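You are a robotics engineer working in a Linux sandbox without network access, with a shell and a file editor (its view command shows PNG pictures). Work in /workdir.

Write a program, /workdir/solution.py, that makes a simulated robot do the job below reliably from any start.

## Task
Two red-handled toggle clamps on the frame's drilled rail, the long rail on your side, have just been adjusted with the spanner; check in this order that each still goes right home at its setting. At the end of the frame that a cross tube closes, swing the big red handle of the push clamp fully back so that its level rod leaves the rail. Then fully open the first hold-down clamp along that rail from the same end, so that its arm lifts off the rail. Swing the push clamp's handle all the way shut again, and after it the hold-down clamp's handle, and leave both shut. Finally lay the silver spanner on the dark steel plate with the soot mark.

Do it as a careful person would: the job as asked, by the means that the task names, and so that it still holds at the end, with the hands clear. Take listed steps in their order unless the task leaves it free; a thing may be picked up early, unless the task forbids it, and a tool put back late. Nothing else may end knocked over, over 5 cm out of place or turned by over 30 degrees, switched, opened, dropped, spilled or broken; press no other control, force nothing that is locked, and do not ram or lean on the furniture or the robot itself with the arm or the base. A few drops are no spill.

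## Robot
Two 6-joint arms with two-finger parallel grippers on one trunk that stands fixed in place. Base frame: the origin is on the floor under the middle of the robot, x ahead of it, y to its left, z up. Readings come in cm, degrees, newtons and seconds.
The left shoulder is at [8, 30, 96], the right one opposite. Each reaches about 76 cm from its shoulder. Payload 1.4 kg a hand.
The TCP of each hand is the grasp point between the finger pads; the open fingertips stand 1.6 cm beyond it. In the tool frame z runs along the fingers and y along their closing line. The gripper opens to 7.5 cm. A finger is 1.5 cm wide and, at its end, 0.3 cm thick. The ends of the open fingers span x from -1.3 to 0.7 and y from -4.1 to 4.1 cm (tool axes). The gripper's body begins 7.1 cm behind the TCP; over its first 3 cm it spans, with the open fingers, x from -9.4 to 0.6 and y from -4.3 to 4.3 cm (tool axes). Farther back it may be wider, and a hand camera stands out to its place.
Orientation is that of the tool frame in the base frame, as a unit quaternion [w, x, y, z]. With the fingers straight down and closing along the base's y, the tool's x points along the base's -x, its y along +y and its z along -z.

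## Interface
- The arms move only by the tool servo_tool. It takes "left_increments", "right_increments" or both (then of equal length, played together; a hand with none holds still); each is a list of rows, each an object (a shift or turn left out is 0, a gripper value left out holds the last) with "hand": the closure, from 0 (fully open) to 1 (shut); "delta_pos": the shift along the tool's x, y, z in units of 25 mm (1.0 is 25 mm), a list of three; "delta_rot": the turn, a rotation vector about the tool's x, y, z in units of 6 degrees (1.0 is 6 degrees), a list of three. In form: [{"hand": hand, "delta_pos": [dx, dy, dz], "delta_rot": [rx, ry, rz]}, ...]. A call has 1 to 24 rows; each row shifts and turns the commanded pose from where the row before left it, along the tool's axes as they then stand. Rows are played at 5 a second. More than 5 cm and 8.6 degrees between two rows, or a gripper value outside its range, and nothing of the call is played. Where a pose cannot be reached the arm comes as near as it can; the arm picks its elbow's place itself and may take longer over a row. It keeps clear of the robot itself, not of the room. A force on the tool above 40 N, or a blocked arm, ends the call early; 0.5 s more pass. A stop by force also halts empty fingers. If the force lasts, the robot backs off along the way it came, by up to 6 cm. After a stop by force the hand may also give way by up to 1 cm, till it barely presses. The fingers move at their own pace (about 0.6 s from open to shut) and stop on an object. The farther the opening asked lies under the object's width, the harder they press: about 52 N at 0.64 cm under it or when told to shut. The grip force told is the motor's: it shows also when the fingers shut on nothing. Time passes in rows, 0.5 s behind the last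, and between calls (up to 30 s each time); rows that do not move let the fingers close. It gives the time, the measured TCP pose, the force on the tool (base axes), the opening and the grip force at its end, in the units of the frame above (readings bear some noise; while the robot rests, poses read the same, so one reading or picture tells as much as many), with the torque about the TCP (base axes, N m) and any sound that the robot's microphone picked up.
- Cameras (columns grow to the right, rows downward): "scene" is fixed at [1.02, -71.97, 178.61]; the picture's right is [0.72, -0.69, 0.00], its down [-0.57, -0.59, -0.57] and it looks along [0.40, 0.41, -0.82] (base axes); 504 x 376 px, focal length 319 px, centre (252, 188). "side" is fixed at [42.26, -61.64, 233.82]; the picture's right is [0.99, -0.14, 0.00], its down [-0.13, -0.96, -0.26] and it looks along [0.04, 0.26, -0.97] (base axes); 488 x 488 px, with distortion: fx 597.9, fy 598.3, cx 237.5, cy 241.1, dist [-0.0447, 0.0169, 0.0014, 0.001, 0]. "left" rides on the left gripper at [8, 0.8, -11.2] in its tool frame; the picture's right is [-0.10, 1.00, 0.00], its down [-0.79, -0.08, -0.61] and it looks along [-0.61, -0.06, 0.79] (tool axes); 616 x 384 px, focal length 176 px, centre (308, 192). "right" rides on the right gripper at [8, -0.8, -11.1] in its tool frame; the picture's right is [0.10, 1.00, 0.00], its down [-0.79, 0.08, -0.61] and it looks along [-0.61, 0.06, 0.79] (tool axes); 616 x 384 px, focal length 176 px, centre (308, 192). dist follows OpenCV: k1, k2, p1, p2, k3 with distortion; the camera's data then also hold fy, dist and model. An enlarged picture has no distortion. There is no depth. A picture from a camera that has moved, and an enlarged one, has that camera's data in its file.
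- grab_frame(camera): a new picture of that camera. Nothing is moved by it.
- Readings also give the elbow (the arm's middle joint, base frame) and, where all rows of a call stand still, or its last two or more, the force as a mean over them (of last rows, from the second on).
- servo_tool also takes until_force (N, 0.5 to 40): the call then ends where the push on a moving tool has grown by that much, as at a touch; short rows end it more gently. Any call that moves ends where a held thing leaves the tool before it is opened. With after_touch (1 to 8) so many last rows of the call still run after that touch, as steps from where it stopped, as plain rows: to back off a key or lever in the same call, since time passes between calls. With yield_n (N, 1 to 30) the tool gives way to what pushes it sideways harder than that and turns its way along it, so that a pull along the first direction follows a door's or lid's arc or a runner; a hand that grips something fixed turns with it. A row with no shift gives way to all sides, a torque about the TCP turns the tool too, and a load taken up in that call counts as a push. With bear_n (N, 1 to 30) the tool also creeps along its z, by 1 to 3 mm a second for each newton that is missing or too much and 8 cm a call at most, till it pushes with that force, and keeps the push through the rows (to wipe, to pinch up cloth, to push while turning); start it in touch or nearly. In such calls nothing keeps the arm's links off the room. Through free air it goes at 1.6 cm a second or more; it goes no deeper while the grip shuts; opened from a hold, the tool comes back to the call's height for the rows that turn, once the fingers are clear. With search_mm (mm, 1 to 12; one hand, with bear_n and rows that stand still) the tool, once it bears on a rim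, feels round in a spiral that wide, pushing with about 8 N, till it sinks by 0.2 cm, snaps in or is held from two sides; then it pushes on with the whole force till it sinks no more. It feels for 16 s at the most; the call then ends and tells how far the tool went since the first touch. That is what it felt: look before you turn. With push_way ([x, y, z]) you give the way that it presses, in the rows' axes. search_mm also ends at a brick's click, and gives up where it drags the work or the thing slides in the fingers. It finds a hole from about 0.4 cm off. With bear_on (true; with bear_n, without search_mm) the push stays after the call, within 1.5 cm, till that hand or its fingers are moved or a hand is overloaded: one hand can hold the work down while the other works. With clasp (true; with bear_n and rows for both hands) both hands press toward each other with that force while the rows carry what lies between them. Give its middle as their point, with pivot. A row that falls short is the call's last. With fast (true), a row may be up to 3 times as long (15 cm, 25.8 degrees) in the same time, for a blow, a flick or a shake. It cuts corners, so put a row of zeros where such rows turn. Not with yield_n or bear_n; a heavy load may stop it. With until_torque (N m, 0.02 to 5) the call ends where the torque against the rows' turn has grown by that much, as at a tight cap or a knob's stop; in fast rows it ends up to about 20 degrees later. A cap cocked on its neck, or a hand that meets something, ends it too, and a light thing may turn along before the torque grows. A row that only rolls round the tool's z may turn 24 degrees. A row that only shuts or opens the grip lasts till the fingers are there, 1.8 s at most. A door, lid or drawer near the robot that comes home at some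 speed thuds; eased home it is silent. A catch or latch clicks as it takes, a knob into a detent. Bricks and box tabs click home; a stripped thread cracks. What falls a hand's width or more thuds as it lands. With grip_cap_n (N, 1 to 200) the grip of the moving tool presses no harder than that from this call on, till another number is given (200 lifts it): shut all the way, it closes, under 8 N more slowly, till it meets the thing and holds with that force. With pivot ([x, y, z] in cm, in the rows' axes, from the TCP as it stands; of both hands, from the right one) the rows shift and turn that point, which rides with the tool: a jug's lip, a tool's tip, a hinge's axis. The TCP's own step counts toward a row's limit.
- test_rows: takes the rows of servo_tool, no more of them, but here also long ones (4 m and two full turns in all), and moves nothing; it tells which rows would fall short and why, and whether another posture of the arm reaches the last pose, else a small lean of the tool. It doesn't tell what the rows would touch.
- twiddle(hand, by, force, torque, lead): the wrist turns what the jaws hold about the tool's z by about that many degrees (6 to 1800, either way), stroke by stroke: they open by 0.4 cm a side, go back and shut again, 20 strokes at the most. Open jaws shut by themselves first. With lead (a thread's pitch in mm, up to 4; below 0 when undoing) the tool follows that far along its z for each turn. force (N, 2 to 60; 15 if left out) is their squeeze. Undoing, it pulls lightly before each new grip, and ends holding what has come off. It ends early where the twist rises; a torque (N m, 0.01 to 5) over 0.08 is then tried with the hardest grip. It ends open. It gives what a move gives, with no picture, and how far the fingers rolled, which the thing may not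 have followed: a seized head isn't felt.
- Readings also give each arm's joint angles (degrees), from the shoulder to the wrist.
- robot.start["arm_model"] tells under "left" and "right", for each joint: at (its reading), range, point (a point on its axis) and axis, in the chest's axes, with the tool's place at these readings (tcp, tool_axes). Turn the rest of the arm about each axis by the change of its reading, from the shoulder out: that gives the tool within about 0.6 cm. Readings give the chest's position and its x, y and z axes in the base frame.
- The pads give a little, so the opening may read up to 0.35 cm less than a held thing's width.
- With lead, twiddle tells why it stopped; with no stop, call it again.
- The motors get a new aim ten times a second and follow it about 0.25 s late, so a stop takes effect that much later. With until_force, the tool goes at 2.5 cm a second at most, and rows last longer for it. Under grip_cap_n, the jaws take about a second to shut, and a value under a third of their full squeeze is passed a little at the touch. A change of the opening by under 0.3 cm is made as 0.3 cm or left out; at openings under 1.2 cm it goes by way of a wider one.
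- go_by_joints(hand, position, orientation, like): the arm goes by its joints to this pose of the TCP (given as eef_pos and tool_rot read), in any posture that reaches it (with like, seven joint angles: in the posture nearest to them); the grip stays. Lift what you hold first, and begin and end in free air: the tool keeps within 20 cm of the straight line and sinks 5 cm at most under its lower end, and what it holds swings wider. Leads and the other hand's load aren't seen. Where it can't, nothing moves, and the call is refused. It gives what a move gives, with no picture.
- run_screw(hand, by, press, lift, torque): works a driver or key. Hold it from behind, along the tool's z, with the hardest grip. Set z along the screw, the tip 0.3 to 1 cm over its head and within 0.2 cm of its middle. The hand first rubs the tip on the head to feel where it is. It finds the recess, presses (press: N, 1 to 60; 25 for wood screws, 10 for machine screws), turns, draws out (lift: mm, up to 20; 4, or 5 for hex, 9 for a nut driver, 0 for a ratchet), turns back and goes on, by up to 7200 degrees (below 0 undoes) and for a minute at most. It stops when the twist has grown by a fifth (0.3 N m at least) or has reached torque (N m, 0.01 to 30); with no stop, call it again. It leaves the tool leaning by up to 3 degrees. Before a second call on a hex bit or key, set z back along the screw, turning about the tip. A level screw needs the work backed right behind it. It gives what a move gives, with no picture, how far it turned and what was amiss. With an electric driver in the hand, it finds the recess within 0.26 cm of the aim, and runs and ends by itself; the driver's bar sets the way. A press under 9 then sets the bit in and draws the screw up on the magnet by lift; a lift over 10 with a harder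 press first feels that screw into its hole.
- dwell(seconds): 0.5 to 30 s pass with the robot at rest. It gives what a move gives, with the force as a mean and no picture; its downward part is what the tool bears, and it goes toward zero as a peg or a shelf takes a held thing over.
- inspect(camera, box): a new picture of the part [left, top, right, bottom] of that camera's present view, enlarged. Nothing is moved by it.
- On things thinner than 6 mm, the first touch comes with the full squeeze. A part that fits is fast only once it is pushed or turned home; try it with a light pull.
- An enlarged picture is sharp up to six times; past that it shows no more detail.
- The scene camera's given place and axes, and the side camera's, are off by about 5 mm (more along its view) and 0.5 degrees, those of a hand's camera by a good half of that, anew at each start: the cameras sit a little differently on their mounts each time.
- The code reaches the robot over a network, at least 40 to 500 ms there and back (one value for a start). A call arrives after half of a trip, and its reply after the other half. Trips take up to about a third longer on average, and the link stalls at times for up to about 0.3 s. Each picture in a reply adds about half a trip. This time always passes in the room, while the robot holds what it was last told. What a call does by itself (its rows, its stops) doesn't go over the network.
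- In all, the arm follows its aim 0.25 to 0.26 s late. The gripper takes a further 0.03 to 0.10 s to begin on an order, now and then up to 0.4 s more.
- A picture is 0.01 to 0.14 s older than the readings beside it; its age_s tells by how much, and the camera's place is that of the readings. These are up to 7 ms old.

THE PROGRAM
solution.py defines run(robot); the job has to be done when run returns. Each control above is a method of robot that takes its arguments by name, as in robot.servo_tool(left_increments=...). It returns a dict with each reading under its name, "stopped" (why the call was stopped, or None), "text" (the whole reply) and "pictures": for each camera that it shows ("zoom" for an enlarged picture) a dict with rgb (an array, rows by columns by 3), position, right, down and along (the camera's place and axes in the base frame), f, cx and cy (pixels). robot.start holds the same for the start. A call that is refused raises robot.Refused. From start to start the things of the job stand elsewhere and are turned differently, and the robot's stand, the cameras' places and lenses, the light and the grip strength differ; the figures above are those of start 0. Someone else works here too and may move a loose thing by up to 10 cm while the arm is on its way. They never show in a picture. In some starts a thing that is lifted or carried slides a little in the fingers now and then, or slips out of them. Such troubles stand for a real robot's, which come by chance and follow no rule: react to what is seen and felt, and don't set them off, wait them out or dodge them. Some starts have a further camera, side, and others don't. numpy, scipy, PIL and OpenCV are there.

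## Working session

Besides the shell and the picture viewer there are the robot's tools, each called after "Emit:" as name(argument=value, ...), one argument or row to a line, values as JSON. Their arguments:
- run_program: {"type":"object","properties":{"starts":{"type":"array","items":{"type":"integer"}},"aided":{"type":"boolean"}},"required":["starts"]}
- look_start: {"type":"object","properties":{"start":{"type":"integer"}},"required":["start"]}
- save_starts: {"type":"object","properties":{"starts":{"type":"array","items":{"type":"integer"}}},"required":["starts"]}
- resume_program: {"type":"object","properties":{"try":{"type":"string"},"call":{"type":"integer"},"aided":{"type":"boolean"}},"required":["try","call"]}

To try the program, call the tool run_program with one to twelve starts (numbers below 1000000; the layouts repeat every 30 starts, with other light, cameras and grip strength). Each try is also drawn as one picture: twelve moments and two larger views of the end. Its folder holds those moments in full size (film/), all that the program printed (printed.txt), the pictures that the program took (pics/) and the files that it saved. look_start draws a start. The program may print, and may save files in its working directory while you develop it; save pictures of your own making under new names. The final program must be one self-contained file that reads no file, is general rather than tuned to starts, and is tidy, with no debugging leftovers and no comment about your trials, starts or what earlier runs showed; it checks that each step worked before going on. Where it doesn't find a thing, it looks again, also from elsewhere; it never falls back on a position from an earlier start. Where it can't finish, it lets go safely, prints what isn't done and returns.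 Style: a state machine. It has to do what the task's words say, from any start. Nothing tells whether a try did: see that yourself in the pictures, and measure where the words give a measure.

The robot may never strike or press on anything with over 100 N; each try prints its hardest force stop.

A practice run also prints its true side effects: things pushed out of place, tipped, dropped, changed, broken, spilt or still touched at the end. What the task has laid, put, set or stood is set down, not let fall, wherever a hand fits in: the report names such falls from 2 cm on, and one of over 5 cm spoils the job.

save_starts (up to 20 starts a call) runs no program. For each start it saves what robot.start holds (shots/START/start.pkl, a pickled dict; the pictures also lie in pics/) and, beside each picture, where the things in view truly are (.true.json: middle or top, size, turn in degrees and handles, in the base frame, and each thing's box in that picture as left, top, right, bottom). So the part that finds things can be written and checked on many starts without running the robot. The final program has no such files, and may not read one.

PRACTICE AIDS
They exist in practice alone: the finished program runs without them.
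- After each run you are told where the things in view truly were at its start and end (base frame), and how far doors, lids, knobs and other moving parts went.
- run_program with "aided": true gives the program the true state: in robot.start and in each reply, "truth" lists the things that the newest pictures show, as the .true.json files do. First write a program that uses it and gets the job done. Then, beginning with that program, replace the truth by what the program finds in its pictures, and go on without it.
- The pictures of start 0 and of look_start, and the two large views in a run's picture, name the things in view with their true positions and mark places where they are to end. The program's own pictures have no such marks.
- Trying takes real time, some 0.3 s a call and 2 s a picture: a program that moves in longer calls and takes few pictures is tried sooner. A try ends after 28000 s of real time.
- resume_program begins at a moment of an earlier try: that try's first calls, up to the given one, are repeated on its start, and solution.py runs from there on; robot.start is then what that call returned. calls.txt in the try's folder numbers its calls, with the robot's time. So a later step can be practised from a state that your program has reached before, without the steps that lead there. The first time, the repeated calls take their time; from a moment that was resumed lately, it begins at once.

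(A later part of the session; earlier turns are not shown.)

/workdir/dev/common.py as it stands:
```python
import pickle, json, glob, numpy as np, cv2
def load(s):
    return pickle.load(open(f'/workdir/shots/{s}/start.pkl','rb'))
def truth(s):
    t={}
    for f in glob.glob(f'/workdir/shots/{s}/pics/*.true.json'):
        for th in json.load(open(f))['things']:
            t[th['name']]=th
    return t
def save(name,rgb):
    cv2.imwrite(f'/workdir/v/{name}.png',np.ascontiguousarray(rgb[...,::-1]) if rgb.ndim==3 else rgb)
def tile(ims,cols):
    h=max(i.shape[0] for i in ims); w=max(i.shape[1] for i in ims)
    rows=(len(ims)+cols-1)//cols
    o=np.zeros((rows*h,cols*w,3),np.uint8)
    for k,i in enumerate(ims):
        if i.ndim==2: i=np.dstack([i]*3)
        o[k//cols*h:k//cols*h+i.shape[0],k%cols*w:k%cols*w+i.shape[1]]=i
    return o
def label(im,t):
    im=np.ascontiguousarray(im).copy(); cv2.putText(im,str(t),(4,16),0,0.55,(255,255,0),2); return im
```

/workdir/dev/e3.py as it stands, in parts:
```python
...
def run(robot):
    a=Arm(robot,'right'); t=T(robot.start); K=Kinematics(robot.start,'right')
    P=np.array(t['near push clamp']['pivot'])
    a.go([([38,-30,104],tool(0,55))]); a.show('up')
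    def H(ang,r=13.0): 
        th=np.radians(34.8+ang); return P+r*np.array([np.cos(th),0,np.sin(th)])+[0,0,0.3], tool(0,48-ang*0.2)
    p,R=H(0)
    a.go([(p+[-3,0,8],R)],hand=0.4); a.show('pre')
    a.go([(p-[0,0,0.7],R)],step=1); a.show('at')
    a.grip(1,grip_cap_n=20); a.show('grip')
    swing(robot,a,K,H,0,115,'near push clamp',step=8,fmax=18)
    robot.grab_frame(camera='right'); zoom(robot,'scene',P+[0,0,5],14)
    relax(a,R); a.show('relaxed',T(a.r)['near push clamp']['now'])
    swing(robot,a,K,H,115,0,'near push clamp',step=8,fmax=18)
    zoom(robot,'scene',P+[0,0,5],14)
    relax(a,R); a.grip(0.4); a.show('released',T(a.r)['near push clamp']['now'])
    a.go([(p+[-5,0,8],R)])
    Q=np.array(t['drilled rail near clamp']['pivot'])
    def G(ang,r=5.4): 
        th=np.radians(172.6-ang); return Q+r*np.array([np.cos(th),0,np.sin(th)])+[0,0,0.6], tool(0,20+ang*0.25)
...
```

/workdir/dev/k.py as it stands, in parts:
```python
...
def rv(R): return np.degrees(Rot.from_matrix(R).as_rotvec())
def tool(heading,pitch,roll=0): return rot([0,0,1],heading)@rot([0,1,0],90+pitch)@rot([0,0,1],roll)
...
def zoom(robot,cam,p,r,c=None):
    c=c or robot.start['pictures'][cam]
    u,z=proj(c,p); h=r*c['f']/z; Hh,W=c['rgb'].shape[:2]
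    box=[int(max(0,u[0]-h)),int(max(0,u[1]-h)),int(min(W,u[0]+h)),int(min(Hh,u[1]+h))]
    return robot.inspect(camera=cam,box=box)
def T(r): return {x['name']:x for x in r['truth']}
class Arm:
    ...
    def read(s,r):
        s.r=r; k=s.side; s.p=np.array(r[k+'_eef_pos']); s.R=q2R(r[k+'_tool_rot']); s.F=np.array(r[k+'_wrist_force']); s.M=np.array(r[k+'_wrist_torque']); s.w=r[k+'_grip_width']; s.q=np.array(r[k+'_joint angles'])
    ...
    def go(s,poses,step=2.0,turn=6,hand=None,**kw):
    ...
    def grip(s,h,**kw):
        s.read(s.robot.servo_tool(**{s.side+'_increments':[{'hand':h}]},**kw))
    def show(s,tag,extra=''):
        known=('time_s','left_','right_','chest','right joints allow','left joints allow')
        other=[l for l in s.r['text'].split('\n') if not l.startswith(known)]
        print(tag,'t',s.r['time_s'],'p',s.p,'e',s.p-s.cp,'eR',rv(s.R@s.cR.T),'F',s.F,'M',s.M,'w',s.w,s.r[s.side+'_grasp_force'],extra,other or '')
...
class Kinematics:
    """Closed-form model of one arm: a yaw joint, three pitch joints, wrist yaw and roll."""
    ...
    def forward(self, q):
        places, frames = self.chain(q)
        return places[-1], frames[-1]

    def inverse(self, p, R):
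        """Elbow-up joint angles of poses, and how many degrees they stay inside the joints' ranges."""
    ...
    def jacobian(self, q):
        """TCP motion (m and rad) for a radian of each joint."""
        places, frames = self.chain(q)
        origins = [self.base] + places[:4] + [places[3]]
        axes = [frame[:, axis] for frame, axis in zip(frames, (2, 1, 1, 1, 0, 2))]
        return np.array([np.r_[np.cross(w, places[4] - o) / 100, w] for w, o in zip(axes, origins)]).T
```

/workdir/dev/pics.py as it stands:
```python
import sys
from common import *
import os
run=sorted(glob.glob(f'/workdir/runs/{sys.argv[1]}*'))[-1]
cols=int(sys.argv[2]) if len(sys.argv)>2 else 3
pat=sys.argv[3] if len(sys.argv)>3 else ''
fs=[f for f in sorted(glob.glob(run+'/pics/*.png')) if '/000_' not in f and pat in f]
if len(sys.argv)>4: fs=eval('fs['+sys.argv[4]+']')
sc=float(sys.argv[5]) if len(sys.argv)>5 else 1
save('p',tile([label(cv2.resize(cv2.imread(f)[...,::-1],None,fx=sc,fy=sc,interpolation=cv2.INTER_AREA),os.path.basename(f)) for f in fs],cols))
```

View /workdir/v/p.png

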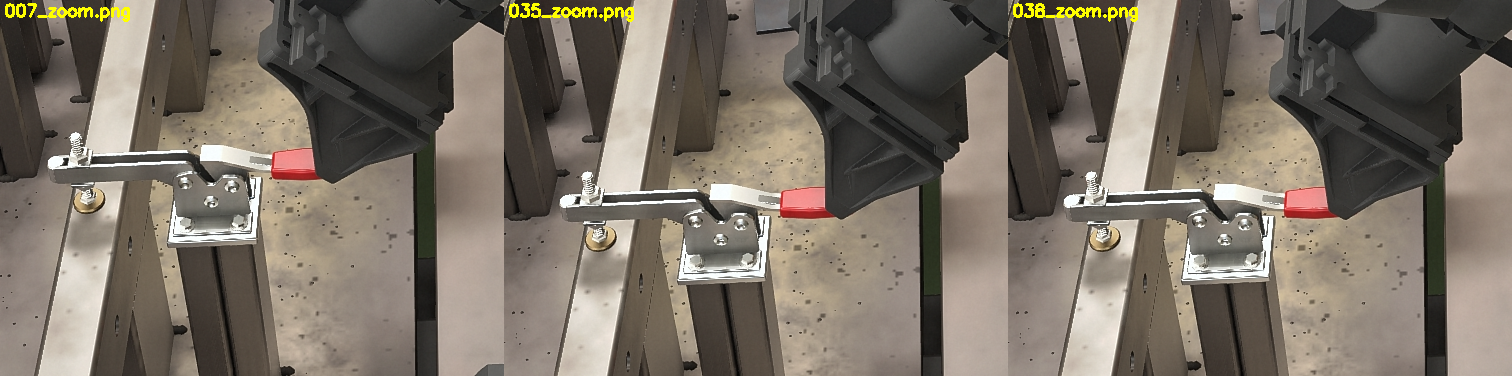

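```bash
cd /workdir/dev; cat > e5.py <<'E'
KP=np.array([80,80,80,10,10,10.])
def other(a): return [l[:70] for l in a.r['text'].split('\n') if not l.startswith(('time_s','left_','right_','chest','right joints allow','left joints allow','stop'))] or ''
def swing(robot,a,K,pose,seq,name):
    def ang(): return T(a.r).get(name,{}).get('now')
    for nxt,f in seq:
        qd=K.inverse(*pose(nxt))[0]
        t=pose(nxt+1)[0]-pose(nxt)[0]; t/=np.linalg.norm(t)
        off=np.degrees(K.jacobian(qd).T@np.r_[f*t,0,0,0]/KP)
        goal=K.forward(qd+off)
        ok=a.go([goal,goal,goal,goal],step=2)
        qm=K.inverse(a.p,a.R)[0]; qc=qd+off
        Fm=np.array(a.r.get('right_mean force',a.F))
        print(f'{nxt} f {f:4.1f} true {ang()} p {a.p} eR {rv(a.R@pose(0)[1].T)[1]:.1f} dq {(qc-qm).round(1)} err {np.linalg.norm(goal[0]-a.p):.1f} Fm {-Fm[[0,2]]} My {-a.M[1]} w {a.w}',other(a))
        if a.w<0.5 or not ok: break
def run(robot):
    a=Arm(robot,'right'); t=T(robot.start); K=Kinematics(robot.start,'right')
    a.go([([36,-30,104],tool(0,55))]); 
    Q=np.array(t['drilled rail near clamp']['pivot'])
    def G(ang,r=5.0): 
        th=np.radians(172.6-ang); return Q+r*np.array([np.cos(th),0,np.sin(th)])+[0,0,0.5], tool(0,5+ang)
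    p,R=G(0)
    a.go([(p+[-10,0,9],R),(p-6*R[:,2],R)],hand=0.4); a.show('pre')
    a.go([(p,R)],step=1); a.go([(2*p-a.p,R)],step=1); a.show('at')
    a.grip(1); a.show('grip')
    zoom(robot,'scene',Q+[-2,0,0],10)
    swing(robot,a,K,G,[(k,min(k/2,8)) for k in range(4,70,4)],'drilled rail near clamp')
    zoom(robot,'scene',Q+[-2,0,3],10)
    a.go([(a.p,a.R)])
    if a.w>0.5: swing(robot,a,K,G,[(k,-min((64-k)/2,6)) for k in range(60,-16,-6)],'drilled rail near clamp')
    zoom(robot,'scene',Q+[-2,0,3],10)
    a.go([(a.p,a.R)]); a.grip(0.4)
    a.go([(p-6*R[:,2],R)])
    print(' '*2000)
E
cat k.py e5.py > ../solution.py
```

```text
(no output)
```

Emit:
run_program(
  starts=[7],
  aided=true,
)

```text
start 7: the program ran to its end; ended at 34 s after 22 calls; force stops 0; side effects: none; picture: runs/008_start7/film.png
truly, at the start (base frame, cm): near push clamp middle [55.7, -27.6, 95.4], turned to -0.0 degrees (shut 0.0, open 115.0); drilled rail near clamp middle [56.3, 0.4, 96.2], turned to -0.0 degrees (shut 0.0, open 62.0); spanner middle [31.6, -47.7, 76.3], turned -110.0 degrees; wide test plate middle [59.3, -44.3, 76.2], turned 97.0 degrees; far push clamp middle [55.7, 24.8, 95.4], turned to -0.0 degrees (shut 0.0, open 115.0); near push clamp plunger middle [58.4, -27.6, 91.2], slid to 0.04 (shut 0.0, open 3.0); far push clamp plunger middle [58.4, 24.8, 91.2], slid to 0.04 (shut 0.0, open 3.0); drilled rail far clamp middle [56.3, 50.6, 96.2], turned to -0.0 degrees (shut 0.0, open 62.0); drilled steel rail middle [66.6, 45.5, 91.0], turned 0.0 degrees; drilled rail far clamp bar middle [65.4, 50.6, 96.7], turned to 0.0 degrees (shut 0.0, open 90.0); rubber mallet middle [22.0, -66.0, 78.9], turned 0.0 degrees; long flat bar middle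 [49.0, -66.0, 76.3], turned -3.0 degrees; plain cross tube middle [78.6, 24.8, 91.0], turned 0.0 degrees; end tube clamp bar middle [78.0, -25.0, 96.2], turned to 0.0 degrees (shut 0.0, open 90.0); drilled rail near clamp bar middle [65.1, 0.4, 96.2], turned to 0.0 degrees (shut 0.0, open 90.0); end tube clamp middle [78.0, -16.2, 96.2], turned to -0.0 degrees (shut 0.0, open 62.0)
truly, at the end (base frame, cm): near push clamp middle [55.7, -27.6, 95.4], turned to -0.0 degrees (shut 0.0, open 115.0); drilled rail near clamp middle [56.3, 0.4, 96.2], turned to -0.0 degrees (shut 0.0, open 62.0); spanner middle [31.6, -47.7, 76.3], turned -110.0 degrees; wide test plate middle [59.3, -44.3, 76.2], turned 97.0 degrees; drilled rail near clamp bar middle [65.1, 0.4, 96.2], turned to 0.0 degrees (shut 0.0, open 90.0); far push clamp middle [55.7, 24.8, 95.4], turned to -0.0 degrees (shut 0.0, open 115.0); far push clamp plunger middle [58.4, 24.8, 91.2], slid to 0.04 (shut 0.0, open 3.0); drilled rail far clamp middle [56.3, 50.6, 96.2], turned to -0.0 degrees (shut 0.0, open 62.0); drilled steel rail middle [66.6, 45.6, 91.0], turned 0.0 degrees; near push clamp plunger middle [58.4, -27.6, 91.2], slid to 0.04 (shut 0.0, open 3.0); drilled rail far clamp bar middle [65.4, 50.6, 96.7], turned to 0.0 degrees (shut 0.0, open 90.0); end tube clamp middle [78.0, -16.2, 96.2], turned to -0.0 degrees (shut 0.0, open 62.0); cross tube clamp bar middle [78.8, 27.0, 96.2], turned to 0.0 degrees (shut 0.0, open 90.0); cross tube clamp middle [78.8, 35.8, 96.2], turned to -0.0 degrees (shut 0.0, open 62.0); end tube clamp bar middle [78.0, -25.0, 96.2], turned to 0.0 degrees (shut 0.0, open 90.0)
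truly, parts that move: near push clamp turns from 0 (shut) to 115 (open) degrees: -0 at the start, -0 to -0 on the way, -0 at the end; drilled rail near clamp turns from 0 (shut) to 62 (open) degrees: -0 at the start, -0 to -0 on the way, -0 at the end; far push clamp turns from 0 (shut) to 115 (open) degrees: -0 at the start, -0 to -0 on the way, -0 at the end; near push clamp plunger slides from 0 (shut) to 30 (open) mm: 0.4 at the start, 0.4 to 0.4 on the way, 0.4 at the end; far push clamp plunger slides from 0 (shut) to 30 (open) mm: 0.4 at the start, 0.4 to 0.4 on the way, 0.4 at the end; drilled rail far clamp turns from 0 (shut) to 62 (open) degrees: -0 at the start, -0 to -0 on the way, -0 at the end; drilled rail far clamp bar turns from 0 (shut) to 90 (open) degrees: 0 at the start, 0 to 0 on the way, 0 at the end; end tube clamp bar turns from 0 (shut) to 90 (open) degrees: 0 at the start, 0 to 0 on the way, 0 at the end
 f  8.0 true -0.0 p [54.42 -0.18 97.55] eR 34.7 dq [ -1.1  -2.4  -4.2 -10.3   3.6   0. ] err 9.3 Fm [14.47 13.2 ] My 0.04 w 1.61 
36 f  8.0 true -0.0 p [54.52 -0.22 97.66] eR 39.0 dq [ -1.2  -2.3  -4.4 -10.5   3.6   0.1] err 9.2 Fm [14.91 12.66] My 0.08 w 1.6 
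STOPPED stopped in row 2 (right hand): the held thing left the tool; the commanded pose is now the measured one
40 f  8.0 true -0.0 p [ 59.09   0.15 106.1 ] eR 28.2 dq [ 0.2  0.7  0.4 -0.7  1.5  0.3] err 0.7 Fm [-0.  -0.7] My 0.01 w 0.0
```

```bash
cd /workdir; cat runs/008_*/printed.txt | tr -s ' '; cd dev; python3 pics.py 008 3
```

```text
pre t 7.2 p [48.1 0.38 97.74] e [-0.06 -0.02 0.47] eR [ 0.57 -0.38 0.06] F [-0.4 0.4 2. ] M [-0.02 0.03 -0.06] w 4.5 0.1 
at t 10.0 p [54.11 0.39 96.51] e [-0.18 -0.13 0.25] eR [ 0.32 0.11 -0.18] F [-4.6 -2.4 0.9] M [ 0.01 0.01 -0.03] w 4.5 0.0 
grip t 11.3 p [54.24 0.21 96.51] e [-0.05 -0.31 0.25] eR [ 0.04 -0.06 -0.89] F [-2.8 -2.9 0.4] M [0.07 0.01 0.31] w 1.7 53.3 
4 f 2.0 true -0.0 p [54.22 0.15 96.65] eR 3.6 dq [-0. -1.3 -1.3 -0.6 -0.6 -0.5] err 2.4 Fm [2.38 5.57] My 0.31 w 1.7 
8 f 4.0 true -0.0 p [54.24 0.05 96.78] eR 8.1 dq [-0.2 -2. -2. -3.7 -0.1 -0.2] err 4.6 Fm [3.69 7.46] My 0.19 w 1.65 
12 f 6.0 true -0.0 p [54.25 0. 96.91] eR 12.2 dq [-0.5 -2.6 -2.9 -6. 0.4 -0.1] err 6.8 Fm [5. 8.89] My 0.1 w 1.62 
16 f 8.0 true -0.0 p [54.26 -0.07 97.08] eR 16.9 dq [-0.6 -2.9 -3.9 -8.8 2.1 -0.3] err 9.0 Fm [ 7.72 11.26] My 0.1 w 1.61 
20 f 8.0 true -0.0 p [54.3 -0.1 97.2] eR 21.5 dq [-0.6 -2.9 -3.7 -9.6 2.7 -0.1] err 9.1 Fm [ 9.97 11.28] My 0.05 w 1.61 
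24 f 8.0 true -0.0 p [54.34 -0.13 97.3 ] eR 25.8 dq [-0.8 -2.7 -4.1 -9.5 3.1 0. ] err 9.3 Fm [12.12 11.51] My 0.07 w 1.6 
28 f 8.0 true -0.0 p [54.37 -0.17 97.42] eR 30.2 dq [-0.9 -2.5 -4.3 -9.8 3.5 -0. ] err 9.3 Fm [12.07 11.88] My 0.07 w 1.6 
32 f 8.0 true -0.0 p [54.42 -0.18 97.55] eR 34.7 dq [ -1.1 -2.4 -4.2 -10.3 3.6 0. ] err 9.3 Fm [14.47 13.2 ] My 0.04 w 1.61 
36 f 8.0 true -0.0 p [54.52 -0.22 97.66] eR 39.0 dq [ -1.2 -2.3 -4.4 -10.5 3.6 0.1] err 9.2 Fm [14.91 12.66] My 0.08 w 1.6 
STOPPED stopped in row 2 (right hand): the held thing left the tool; the commanded pose is now the measured one
40 f 8.0 true -0.0 p [ 59.09 0.15 106.1 ] eR 28.2 dq [ 0.2 0.7 0.4 -0.7 1.5 0.3] err 0.7 Fm [-0. -0.7] My 0.01 w 0.0 
 
```

View /workdir/v/p.png

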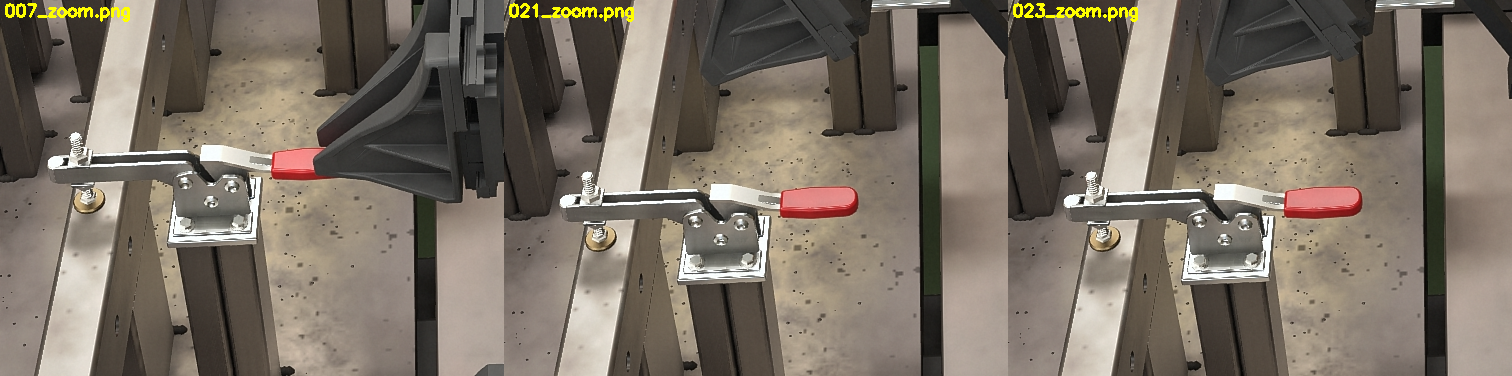

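```bash
cd /workdir/dev; python3 - <<'E'
s=open('e4.py').read()
s=s.replace("""    Q=np.array""","""    P=np.array(t['near push clamp']['pivot'])
    def H(ang,r=13.0): 
        th=np.radians(34.8+ang); return P+r*np.array([np.cos(th),0,np.sin(th)])+[0,0,0.3], tool(0,52-ang*0.15)
    p,R=H(0)
    a.go([(p+[-3,0,8],R)],hand=0.4)
    a.go([(p-[0,0,0.7],R)],step=1)
    a.grip(1,grip_cap_n=25); a.show('grip')
    swing(robot,a,K,H,0,115,'near push clamp',step=16,fmax=8)
    a.go([(a.p,a.R)]); a.grip(0.4,grip_cap_n=200); a.go([(a.p+[-3,0,8],a.R)])
    Q=np.array""").replace('fmax=34','fmax=22')
open('e6.py','w').write(s)
E
cat k.py e6.py > ../solution.py
```

```text
(no output)
```

Emit:
run_program(
  starts=[7],
  aided=true,
)

```text
start 7: the program ran to its end; ended at 76 s after 42 calls; force stops 3, the hardest at 40 N; side effects: none; picture: runs/009_start7/film.png
truly, at the start (base frame, cm): near push clamp middle [55.7, -27.6, 95.4], turned to -0.0 degrees (shut 0.0, open 115.0); drilled rail near clamp middle [56.3, 0.4, 96.2], turned to -0.0 degrees (shut 0.0, open 62.0); spanner middle [31.6, -47.7, 76.3], turned -110.0 degrees; wide test plate middle [59.3, -44.3, 76.2], turned 97.0 degrees; far push clamp middle [55.7, 24.8, 95.4], turned to -0.0 degrees (shut 0.0, open 115.0); near push clamp plunger middle [58.4, -27.6, 91.2], slid to 0.04 (shut 0.0, open 3.0); far push clamp plunger middle [58.4, 24.8, 91.2], slid to 0.04 (shut 0.0, open 3.0); drilled rail far clamp middle [56.3, 50.6, 96.2], turned to -0.0 degrees (shut 0.0, open 62.0); drilled steel rail middle [66.6, 45.5, 91.0], turned 0.0 degrees; drilled rail far clamp bar middle [65.4, 50.6, 96.7], turned to 0.0 degrees (shut 0.0, open 90.0); rubber mallet middle [22.0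, -66.0, 78.9], turned 0.0 degrees; long flat bar middle [49.0, -66.0, 76.3], turned -3.0 degrees; plain cross tube middle [78.6, 24.8, 91.0], turned 0.0 degrees; end tube clamp bar middle [78.0, -25.0, 96.2], turned to 0.0 degrees (shut 0.0, open 90.0); drilled rail near clamp bar middle [65.1, 0.4, 96.2], turned to 0.0 degrees (shut 0.0, open 90.0); end tube clamp middle [78.0, -16.2, 96.2], turned to -0.0 degrees (shut 0.0, open 62.0)
truly, at the end (base frame, cm): near push clamp middle [40.3, -27.6, 94.8], turned to 115.0 degrees (shut 0.0, open 115.0); drilled rail near clamp middle [56.3, 0.4, 96.2], turned to -0.0 degrees (shut 0.0, open 62.0); spanner middle [31.6, -47.7, 76.3], turned -110.0 degrees; wide test plate middle [59.3, -44.3, 76.2], turned 97.0 degrees; drilled rail near clamp bar middle [65.1, 0.4, 96.2], turned to 0.0 degrees (shut 0.0, open 90.0); far push clamp middle [55.7, 24.8, 95.4], turned to -0.0 degrees (shut 0.0, open 115.0); far push clamp plunger middle [58.4, 24.8, 91.2], slid to 0.04 (shut 0.0, open 3.0); drilled rail far clamp middle [56.3, 50.6, 96.2], turned to -0.0 degrees (shut 0.0, open 62.0); drilled steel rail middle [66.6, 45.6, 91.0], turned 0.0 degrees; near push clamp plunger middle [55.4, -27.6, 91.2], slid to 3.0 (shut 0.0, open 3.0); drilled rail far clamp bar middle [65.4, 50.6, 96.7], turned to 0.0 degrees (shut 0.0, open 90.0); end tube clamp middle [78.0, -16.2, 96.2], turned to -0.0 degrees (shut 0.0, open 62.0); plain cross tube middle [78.6, 24.8, 91.0], turned 0.0 degrees; end tube clamp bar middle [78.0, -25.0, 96.2], turned to 0.0 degrees (shut 0.0, open 90.0); cross tube clamp bar middle [78.8, 27.0, 96.2], turned to 0.0 degrees (shut 0.0, open 90.0); cross tube clamp middle [78.8, 35.8, 96.2], turned to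 -0.0 degrees (shut 0.0, open 62.0)
truly, parts that move: near push clamp turns from 0 (shut) to 115 (open) degrees: -0 at the start, -0 to 115 on the way, 115 at the end; drilled rail near clamp turns from 0 (shut) to 62 (open) degrees: -0 at the start, -0 to 0.1 on the way, -0 at the end; far push clamp turns from 0 (shut) to 115 (open) degrees: -0 at the start, -0 to -0 on the way, -0 at the end; near push clamp plunger slides from 0 (shut) to 30 (open) mm: 0.4 at the start, 0.4 to 30 on the way, 30 at the end; far push clamp plunger slides from 0 (shut) to 30 (open) mm: 0.4 at the start, 0.4 to 0.4 on the way, 0.4 at the end; drilled rail far clamp turns from 0 (shut) to 62 (open) degrees: -0 at the start, -0 to -0 on the way, -0 at the end; drilled rail far clamp bar turns from 0 (shut) to 90 (open) degrees: 0 at the start, 0 to 0 on the way, 0 at the end; end tube clamp bar turns from 0 (shut) to 90 (open) degrees: 0 at the start, 0 to 0 on the way, 0 at the end
33 97.05] pitch 55.4 dq [ -0.3  -6.7  -9.1 -15.7   7.3   0.3] err 18.3 Fm [5.3 5.8] w 1.64 
STOPPED stopped in row 11 (right hand): the force on the tool passed its limit at 40 N (the readings are from after the stop); the commanded pose is now the measured one
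f 22.0 true -0.0 p [53.44 -0.32 97.04] pitch 55.1 dq [ -0.3  -6.3 -10.  -14.9   7.5   0.2] err 18.4 Fm [0.8 3. ] w 1.64 
f  0.0 true -0.0 p [53.33 -0.07 97.  ] pitch 57.1 dq [ 0.2  0.4  0.8 -1.2 -0.5  0.2] err 0.8 Fm [7.94 3.2 ] w 1.64
```

```bash
cd /workdir; cat runs/009_*/printed.txt | tr -s ' '; cd dev; python3 pics.py 009 3; cat ../runs/009_*/calls.txt | grep -n inspect
```

```text
grip t 10.7 p [ 58.84 -27.72 97.49] e [-0.03 -0.12 0.27] eR [ 0.51 -0.28 -0.79] F [-2.8 0.5 0.6] M [ 0.29 -0.13 -0.17] w 1.22 20.2 
f 0.0 true 11.3 p [ 57.04 -27.67 99.58] pitch 49.7 dq [ 0.5 -1.4 -0.2 1.6 0.9 -1. ] err 1.2 Fm [-8.82 0.53] w 1.2 
f 0.6 true 22.8 p [ 54.92 -27.64 101.23] pitch 48.2 dq [ 0.5 -1.7 0.5 1.3 0.9 -1.1] err 1.1 Fm [-9.3 -0.57] w 1.2 
f 1.1 true 34.3 p [ 52.5 -27.61 102.4 ] pitch 46.2 dq [ 0.6 -1.5 0.4 2.1 1.1 -1. ] err 1.1 Fm [-8.27 -0.28] w 1.18 
f 1.7 true 45.9 p [ 49.86 -27.6 103.04] pitch 44.6 dq [ 0.7 -1.3 0.6 2.6 1.3 -0.9] err 1.3 Fm [-8.47 -0.74] w 1.18 
f 2.3 true 57.6 p [ 47.11 -27.59 103.15] pitch 43.1 dq [ 0.9 -1.1 1. 2.9 1.7 -0.8] err 1.7 Fm [-6.9 -1.62] w 1.17 
f 2.8 true 69.2 p [ 44.38 -27.56 102.68] pitch 41.4 dq [ 0.7 -0.7 1.2 3.7 1.2 -0.8] err 2.2 Fm [-6.8 -2.13] w 1.18 
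f 3.3 true 80.8 p [ 41.82 -27.56 101.67] pitch 39.6 dq [ 0.6 -0.2 1.3 4.4 0.8 -0.8] err 2.7 Fm [-5.23 -2.82] w 1.18 
f 3.9 true 91.2 p [ 39.69 -27.56 100.29] pitch 38.0 dq [ 0.6 -0. 1.9 4.9 0.8 -0.8] err 3.5 Fm [-4.05 -4.25] w 1.18 
f 4.6 true 103.2 p [ 37.6 -27.53 98.32] pitch 37.7 dq [ 0.3 0.5 2.3 4.2 0.3 -1. ] err 3.8 Fm [-1.23 -5.7 ] w 1.2 
f 5.1 true 115.0 p [ 36.02 -27.57 95.93] pitch 36.2 dq [ 0.1 0.9 2.4 4.2 -0. -0.7] err 4.1 Fm [-1.34 -8.19] w 1.2 
pre t 37.5 p [ 49.23 0.38 101.66] e [-0.26 -0.02 0.22] eR [-0.06 -0.13 -0.51] F [-6.1 -7.1 -4.4] M [-0.05 -0.04 -0.05] w 4.49 0.0 
at t 40.5 p [53.39 0.35 96.93] e [-0.27 -0.14 0.32] eR [-0.06 -0.13 -0.51] F [-6.8 -3.5 -1.8] M [-0.04 -0.01 -0.07] w 4.49 0.0 
grip t 41.7 p [53.42 -0.14 96.97] e [-0.24 -0.63 0.36] eR [-1.36 0.38 -0.62] F [6.8 4.9 4.8] M [-0.06 0.05 0.02] w 1.64 53.3 
f 0.0 true -0.0 p [53.33 -0.08 96.96] pitch 56.9 dq [ 0.2 -0.8 1.1 -1.8 -0.4 -0. ] err 0.6 Fm [-6.73 -3.7 ] w 1.64 
f 2.0 true -0.0 p [53.37 -0.08 97.01] pitch 56.7 dq [ 0.1 -1.4 0.4 -3.1 0.3 0.1] err 2.0 Fm [-0.33 1.94] w 1.64 
f 4.0 true -0.0 p [53.4 -0.11 97.06] pitch 56.4 dq [ 0.1 -1.8 -0.9 -4.1 0.9 0.2] err 3.5 Fm [3.95 5.8 ] w 1.64 
f 6.0 true -0.0 p [53.44 -0.12 97.11] pitch 56.2 dq [ 0. -2.4 -1.6 -5.5 1.5 -0. ] err 5.0 Fm [-0.63 4.01] w 1.64 
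f 8.0 true -0.0 p [53.48 -0.12 97.16] pitch 56.1 dq [-0.1 -3.2 -2. -7. 2. 0. ] err 6.6 Fm [0.19 6.11] w 1.64 
f 10.0 true -0.0 p [53.52 -0.13 97.21] pitch 56.3 dq [-0.1 -4.4 -1.5 -9.4 2.8 -0.1] err 8.1 Fm [11.99 15.26] w 1.64 
STOPPED stopped in row 4 (right hand): the arm was blocked (hand on something outside); the commanded pose is now the measured one
f 12.0 true -0.0 p [53.46 -0.26 96.98] pitch 57.0 dq [ -0.1 -5.6 -1.5 -11.7 3.4 0.1] err 10.0 Fm [ 1.39 10.06] w 1.64 
STOPPED stopped in row 9 (right hand): the arm was blocked (hand on something outside); the commanded pose is now the measured one
f 14.0 true -0.0 p [53.49 -0.31 96.98] pitch 56.6 dq [ -0.1 -5.7 -3.3 -12.3 4.1 0.2] err 11.7 Fm [-4.63 9.04] w 1.64 
f 16.0 true 0.1 p [53.63 -0.22 97.39] pitch 55.2 dq [ -0.2 -5.1 -5.8 -11.8 4.8 -0.1] err 12.9 Fm [ 8.18 18.82] w 1.64 
STOPPED stopped in row 4 (right hand): the arm was blocked (hand on something outside); the commanded pose is now the measured one
f 18.0 true -0.0 p [53.45 -0.32 97.02] pitch 56.0 dq [ -0.3 -6.2 -6.3 -14. 5.5 0.2] err 15.0 Fm [ 7.83 19.53] w 1.64 
STOPPED stopped in row 10 (right hand): the force on the tool passed its limit at 40 N (the readings are from after the stop); the commanded pose is now the measured one
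f 20.0 true -0.0 p [53.45 -0.3 97.02] pitch 55.9 dq [ -0.4 -6.7 -7.2 -15.2 6.4 0.3] err 16.7 Fm [2.7 3.8] w 1.64 
STOPPED stopped in row 11 (right hand): the force on the tool passed its limit at 40 N (the readings are from after the stop); the commanded pose is now the measured one
f 22.0 true -0.0 p [53.44 -0.33 97.05] pitch 55.4 dq [ -0.3 -6.7 -9.1 -15.7 7.3 0.3] err 18.3 Fm [5.3 5.8] w 1.64 
STOPPED stopped in row 11 (right hand): the force on the tool passed its limit at 40 N (the readings are from after the stop); the commanded pose is now the measured one
f 22.0 true -0.0 p [53.44 -0.32 97.04] pitch 55.1 dq [ -0.3 -6.3 -10. -14.9 7.5 0.2] err 18.4 Fm [0.8 3. ] w 1.64 
f 0.0 true -0.0 p [53.33 -0.07 97. ] pitch 57.1 dq [ 0.2 0.4 0.8 -1.2 -0.5 0.2] err 0.8 Fm [7.94 3.2 ] w 1.64 
 
22:22 41.9 s inspect
36:36 69.8 s inspect
39:39 72.5 s inspect
```

```bash
cd /workdir/dev; python3 - <<'E'
s=open('e5.py').read()
s=s.replace("tool(0,5+ang)","tool(0,7+ang,-90)").replace("r=5.0","r=4.4")
s=s.replace("[(k,min(k/2,8)) for k in range(4,70,4)]","[(k,min(k/4,5)) for k in range(4,50,4)]").replace("[(k,-min((64-k)/2,6)) for k in range(60,-16,-6)]","[(k,-min((44-k)/8,4)) for k in range(40,-20,-4)]")
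open('e7.py','w').write(s)
E
cat k.py e7.py > ../solution.py
```

```text
(no output)
```

Emit:
run_program(
  starts=[7],
  aided=true,
)

```text
start 7: the program ran to its end; ended at 59 s after 39 calls; force stops 0; side effects: none; picture: runs/010_start7/film.png
truly, at the start (base frame, cm): near push clamp middle [55.7, -27.6, 95.4], turned to -0.0 degrees (shut 0.0, open 115.0); drilled rail near clamp middle [56.3, 0.4, 96.2], turned to -0.0 degrees (shut 0.0, open 62.0); spanner middle [31.6, -47.7, 76.3], turned -110.0 degrees; wide test plate middle [59.3, -44.3, 76.2], turned 97.0 degrees; far push clamp middle [55.7, 24.8, 95.4], turned to -0.0 degrees (shut 0.0, open 115.0); near push clamp plunger middle [58.4, -27.6, 91.2], slid to 0.04 (shut 0.0, open 3.0); far push clamp plunger middle [58.4, 24.8, 91.2], slid to 0.04 (shut 0.0, open 3.0); drilled rail far clamp middle [56.3, 50.6, 96.2], turned to -0.0 degrees (shut 0.0, open 62.0); drilled steel rail middle [66.6, 45.5, 91.0], turned 0.0 degrees; drilled rail far clamp bar middle [65.4, 50.6, 96.7], turned to 0.0 degrees (shut 0.0, open 90.0); rubber mallet middle [22.0, -66.0, 78.9], turned 0.0 degrees; long flat bar middle [49.0, -66.0, 76.3], turned -3.0 degrees; plain cross tube middle [78.6, 24.8, 91.0], turned 0.0 degrees; end tube clamp bar middle [78.0, -25.0, 96.2], turned to 0.0 degrees (shut 0.0, open 90.0); drilled rail near clamp bar middle [65.1, 0.4, 96.2], turned to 0.0 degrees (shut 0.0, open 90.0); end tube clamp middle [78.0, -16.2, 96.2], turned to -0.0 degrees (shut 0.0, open 62.0)
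truly, at the end (base frame, cm): near push clamp middle [55.7, -27.6, 95.4], turned to -0.0 degrees (shut 0.0, open 115.0); drilled rail near clamp middle [56.4, 0.4, 96.6], turned to 6.7 degrees (shut 0.0, open 62.0); spanner middle [31.6, -47.7, 76.3], turned -110.0 degrees; wide test plate middle [59.3, -44.3, 76.2], turned 97.0 degrees; drilled rail near clamp bar middle [65.1, 0.4, 96.3], turned to 0.1 degrees (shut 0.0, open 90.0); far push clamp middle [55.7, 24.8, 95.4], turned to -0.0 degrees (shut 0.0, open 115.0); far push clamp plunger middle [58.4, 24.8, 91.2], slid to 0.04 (shut 0.0, open 3.0); drilled rail far clamp middle [56.3, 50.6, 96.2], turned to -0.0 degrees (shut 0.0, open 62.0); drilled steel rail middle [66.6, 45.6, 91.0], turned 0.0 degrees; near push clamp plunger middle [58.4, -27.6, 91.2], slid to 0.04 (shut 0.0, open 3.0); drilled rail far clamp bar middle [65.4, 50.6, 96.7], turned to 0.0 degrees (shut 0.0, open 90.0); end tube clamp middle [78.0, -16.2, 96.2], turned to -0.0 degrees (shut 0.0, open 62.0); plain cross tube middle [78.6, 24.8, 91.0], turned 0.0 degrees; end tube clamp bar middle [78.0, -25.0, 96.2], turned to 0.0 degrees (shut 0.0, open 90.0); cross tube clamp bar middle [78.8, 27.0, 96.2], turned to 0.0 degrees (shut 0.0, open 90.0); cross tube clamp middle [78.8, 35.8, 96.2], turned to -0.0 degrees (shut 0.0, open 62.0)
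truly, parts that move: near push clamp turns from 0 (shut) to 115 (open) degrees: -0 at the start, -0 to -0 on the way, -0 at the end; drilled rail near clamp turns from 0 (shut) to 62 (open) degrees: -0 at the start, -0 to 47.9 on the way, 6.7 at the end; far push clamp turns from 0 (shut) to 115 (open) degrees: -0 at the start, -0 to -0 on the way, -0 at the end; near push clamp plunger slides from 0 (shut) to 30 (open) mm: 0.4 at the start, 0.4 to 0.4 on the way, 0.4 at the end; far push clamp plunger slides from 0 (shut) to 30 (open) mm: 0.4 at the start, 0.4 to 0.4 on the way, 0.4 at the end; drilled rail far clamp turns from 0 (shut) to 62 (open) degrees: -0 at the start, -0 to -0 on the way, -0 at the end; drilled rail far clamp bar turns from 0 (shut) to 90 (open) degrees: 0 at the start, 0 to 0 on the way, 0 at the end; end tube clamp bar turns from 0 (shut) to 90 (open) degrees: 0 at the start, 0 to 0 on the way, 0 at the end
0 true 5.7 p [54.68  0.56 96.02] eR -2.5 dq [-0.   1.9  1.2  0.7  0.2  0.3] err 2.8 Fm [ 0.67 -6.8 ] My -1.01 w 0.81 
-8 f -4.0 true 5.5 p [54.75  0.58 96.01] eR -6.3 dq [-0.1  2.5  1.2 -0.3  0.3  0.2] err 3.0 Fm [ 0.96 -7.51] My -1.1 w 0.91 
-12 f -4.0 true 5.3 p [54.82  0.64 96.02] eR -10.7 dq [-0.1  2.7  1.1  0.2  0.6  0.9] err 3.3 Fm [ 2.24 -8.66] My -1.18 w 1.01 
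-16 f -4.0 true 5.2 p [54.84  0.69 96.06] eR -15.1 dq [-0.3  2.7  1.2  0.8  0.5  1.5] err 3.6 Fm [ 2.65 -9.39] My -1.21 w 1.14
```

```bash
cd /workdir; cat runs/010_*/printed.txt | tr -s ' '; cd dev; python3 pics.py 010 3
```

```text
pre t 7.4 p [48.67 0.23 97.89] e [-0.11 -0.17 0.49] eR [ 0.62 -0.29 -0.21] F [-0.5 0.3 2.1] M [-0.04 0.04 -0.06] w 4.5 0.1 
at t 10.2 p [54.79 0.46 96.61] e [-0.13 -0.1 0.47] eR [ 0.67 -0.35 -0.27] F [-4.9 -3. 1.3] M [ 0.04 -0.01 -0.04] w 4.5 0.0 
grip t 11.6 p [54.7 0.51 95.56] e [-0.22 -0.05 -0.58] eR [-0.18 1.2 -0.05] F [-2.7 -3.3 -0.9] M [-0.05 -0.73 0.38] w 0.94 53.3 
4 f 1.0 true 0.6 p [54.7 0.44 95.67] eR 3.7 dq [-0.2 -2.1 -1. 1.9 -0.2 -0.8] err 2.1 Fm [1.79 5.75] My 1.26 w 0.99 
8 f 2.0 true 0.8 p [54.62 0.4 95.71] eR 7.7 dq [-0.5 -2.5 -1.5 1.1 -0.6 -1.7] err 3.2 Fm [2.63 7.45] My 1.3 w 1.1 
12 f 3.0 true 1.2 p [54.56 0.33 95.75] eR 11.8 dq [-0.8 -3.1 -1.7 -0.5 -1.1 -2.7] err 4.3 Fm [ 3. 10.2] My 1.31 w 1.22 
16 f 4.0 true 20.6 p [54.94 0.26 97.46] eR 15.0 dq [-0.6 -2. -1.7 -1.9 -0.3 -1.8] err 3.7 Fm [4.08 5.41] My -0.02 w 0.77 
20 f 5.0 true 24.6 p [55.06 0.21 97.83] eR 19.4 dq [-0.7 -1.9 -2.1 -3.5 0.7 -2. ] err 4.4 Fm [4.64 6.54] My -0.12 w 0.77 
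24 f 5.0 true 29.0 p [55.2 0.16 98.21] eR 24.0 dq [-0.5 -1.2 -2.5 -3.9 2.1 -2. ] err 4.3 Fm [7.71 6.13] My -0.12 w 0.77 
28 f 5.0 true 32.9 p [55.36 0.11 98.53] eR 27.9 dq [-0.6 -1. -2.6 -3.9 2.1 -2.1] err 4.2 Fm [8.93 6.23] My -0.11 w 0.77 
32 f 5.0 true 36.9 p [55.55 0.09 98.88] eR 32.0 dq [-0.6 -0.9 -2.2 -4.4 2.2 -2.2] err 4.0 Fm [9.71 6.75] My -0.1 w 0.77 
36 f 5.0 true 40.8 p [55.79 0.02 99.19] eR 36.0 dq [-0.6 -0.8 -2. -4.6 2.2 -2.3] err 3.8 Fm [10.23 6.81] My -0.1 w 0.77 
40 f 5.0 true 44.7 p [56.01 -0. 99.48] eR 40.0 dq [-0.6 -0.3 -2.5 -4.4 2.4 -2.2] err 3.6 Fm [7.77 5.34] My -0.14 w 0.77 
44 f 5.0 true 47.5 p [56.13 -0.1 99.67] eR 42.8 dq [-0.8 1.6 -6.1 -1.3 2. -1.9] err 3.0 Fm [6.65 3.58] My -0.05 w 0.77 
48 f 5.0 true 47.9 p [56.13 -0.18 99.7 ] eR 43.5 dq [-1.2 1.6 -6.2 2.1 0.6 -1.2] err 2.2 Fm [0.68 2.02] My 0.05 w 0.77 
40 f -0.5 true 45.6 p [55.81 0.25 99.47] eR 41.1 dq [ 0.3 0.7 0.2 -0.7 1. -1. ] err 0.5 Fm [-4.88 -4.16] My -0.1 w 0.77 
36 f -1.0 true 41.6 p [55.59 0.27 99.15] eR 37.1 dq [ 0.3 0.5 0.8 -0.7 0.4 -0.9] err 0.7 Fm [-4.61 -4.28] My -0.09 w 0.77 
32 f -1.5 true 37.6 p [55.4 0.26 98.79] eR 33.1 dq [ 0.2 0.3 1.2 -0.6 -0.3 -1. ] err 1.0 Fm [-4.1 -4.11] My -0.06 w 0.77 
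28 f -2.0 true 33.8 p [55.18 0.31 98.46] eR 29.2 dq [ 0.2 0.4 1.6 -0.5 -0.8 -1. ] err 1.3 Fm [-2.44 -4.01] My -0.04 w 0.77 
24 f -2.5 true 29.6 p [55.03 0.34 98.06] eR 24.9 dq [ 0.1 0.6 1.1 0.7 -1.2 -0.7] err 1.6 Fm [-2.18 -3.43] My 0.01 w 0.77 
20 f -3.0 true 25.8 p [54.91 0.37 97.73] eR 21.0 dq [ 0.1 0.8 1.3 1. -1.2 -0.6] err 2.0 Fm [-1.98 -3.38] My 0.05 w 0.77 
16 f -3.5 true 21.6 p [54.83 0.38 97.35] eR 16.7 dq [ 0.1 0.7 1.4 1.8 -1.8 -0.2] err 2.3 Fm [-2.02 -3.84] My 0.06 w 0.78 
12 f -4.0 true 17.7 p [54.7 0.48 97. ] eR 13.0 dq [ 0.1 1.1 1.4 2. -1.3 -0.1] err 2.7 Fm [-1.96 -3.67] My 0.04 w 0.78 
8 f -4.0 true 14.3 p [54.6 0.57 96.74] eR 9.3 dq [-0.1 1.3 1.6 1.5 -1. -0.3] err 2.7 Fm [-1.34 -3.77] My 0.06 w 0.78 
4 f -4.0 true 10.7 p [54.65 0.53 96.41] eR 5.5 dq [ 0.1 1.5 1.4 1.1 -0.3 -0.4] err 2.6 Fm [-0.53 -4. ] My 0.07 w 0.78 
0 f -4.0 true 7.0 p [54.58 0.55 96.11] eR 1.5 dq [-0. 1.7 1.2 1. -0.1 -0.4] err 2.6 Fm [ 0.8 -4.4] My 0.03 w 0.78 
-4 f -4.0 true 5.7 p [54.68 0.56 96.02] eR -2.5 dq [-0. 1.9 1.2 0.7 0.2 0.3] err 2.8 Fm [ 0.67 -6.8 ] My -1.01 w 0.81 
-8 f -4.0 true 5.5 p [54.75 0.58 96.01] eR -6.3 dq [-0.1 2.5 1.2 -0.3 0.3 0.2] err 3.0 Fm [ 0.96 -7.51] My -1.1 w 0.91 
-12 f -4.0 true 5.3 p [54.82 0.64 96.02] eR -10.7 dq [-0.1 2.7 1.1 0.2 0.6 0.9] err 3.3 Fm [ 2.24 -8.66] My -1.18 w 1.01 
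-16 f -4.0 true 5.2 p [54.84 0.69 96.06] eR -15.1 dq [-0.3 2.7 1.2 0.8 0.5 1.5] err 3.6 Fm [ 2.65 -9.39] My -1.21 w 1.14 
 
```

View /workdir/v/p.png

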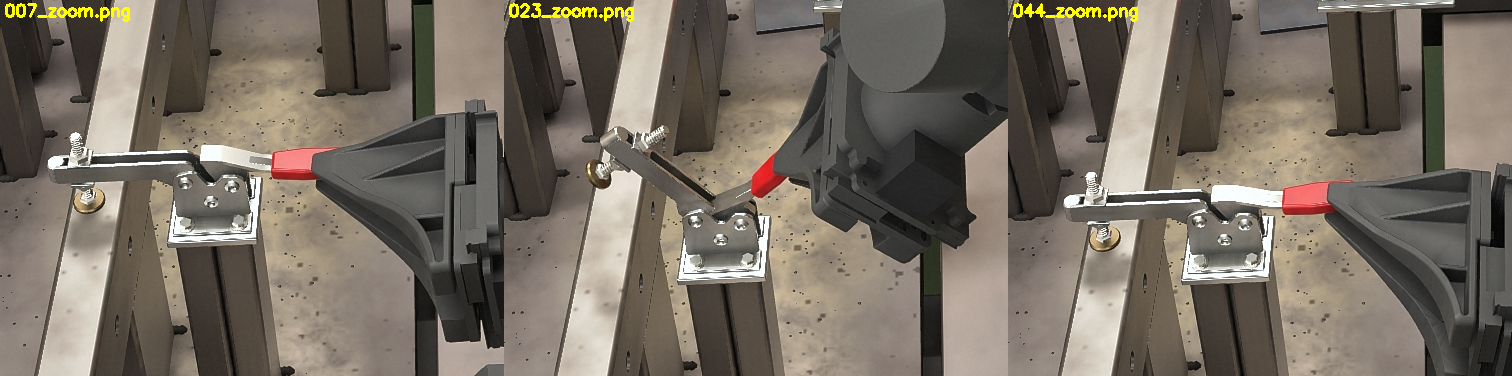

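```bash
cd /workdir/dev; cat > e8.py <<'E'
KP=np.array([80,80,80,10,10,10.])
def other(a): return [l[:70] for l in a.r['text'].split('\n') if not l.startswith(('time_s','left_','right_','chest','right joints allow','left joints allow','stop'))] or ''
def swing(robot,a,K,pose,seq,name,done):
    def ang(): return T(a.r).get(name,{}).get('now')
    for nxt,f in seq:
        qd=K.inverse(pose(ang())[0],pose(nxt)[1])[0]
        t=pose(1)[0]-pose(0)[0]; t/=np.linalg.norm(t)
        off=np.degrees(K.jacobian(qd).T@np.r_[f*t,0,np.clip(f/5,-1,1),0]/KP)
        goal=K.forward(qd+off)
        ok=a.go([goal,goal,goal],step=2)
        qm=K.inverse(a.p,a.R)[0]; qc=qd+off
        Fm=np.array(a.r.get('right_mean force',a.F))
        print(f'{nxt} f {f:4.1f} true {ang()} z {a.p[2]} eR {rv(a.R@pose(0)[1].T)[1]:.1f} err {np.linalg.norm(goal[0]-a.p):.1f} Fz {-Fm[2]} My {-a.M[1]} w {a.w}',other(a))
        if a.w<0.5 or not ok or done(ang()): break
def run(robot):
    a=Arm(robot,'right'); t=T(robot.start); K=Kinematics(robot.start,'right')
    a.go([([36,-30,104],tool(0,55))]); 
    Q=np.array(t['drilled rail near clamp']['pivot'])
    for r in [5.4,4.4,3.5]:
        def G(ang): 
            th=np.radians(172.6-ang); return Q+r*np.array([np.cos(th),0,np.sin(th)])+d, tool(0,3+ang,-90)
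        d=np.zeros(3)
        p,R=G(0)
        a.go(([(p+[-10,0,9],R)] if r>5 else [])+[(p-6*R[:,2],R)],hand=0.4)
        a.go([(p,R)],step=1); a.go([(2*p-a.p,R)],step=1)
        a.grip(1); a.show(f'grip {r}'); d=a.p-p
        swing(robot,a,K,G,[(min(5*k,15),3*k) for k in range(1,8)],'drilled rail near clamp',lambda x:x>6)
        a.go([(a.p,a.R)])
        if a.w>0.5:
            a.go([G(6)])
            swing(robot,a,K,G,[(max(6-5*k,-12),-3*k) for k in range(1,9)],'drilled rail near clamp',lambda x:x<1)
        a.go([(a.p,a.R),G(0)]); a.grip(0.4)
        a.go([(p-6*R[:,2],R)])
    print(' '*2000)
E
cat k.py e8.py > ../solution.py
```

```text
(no output)
```

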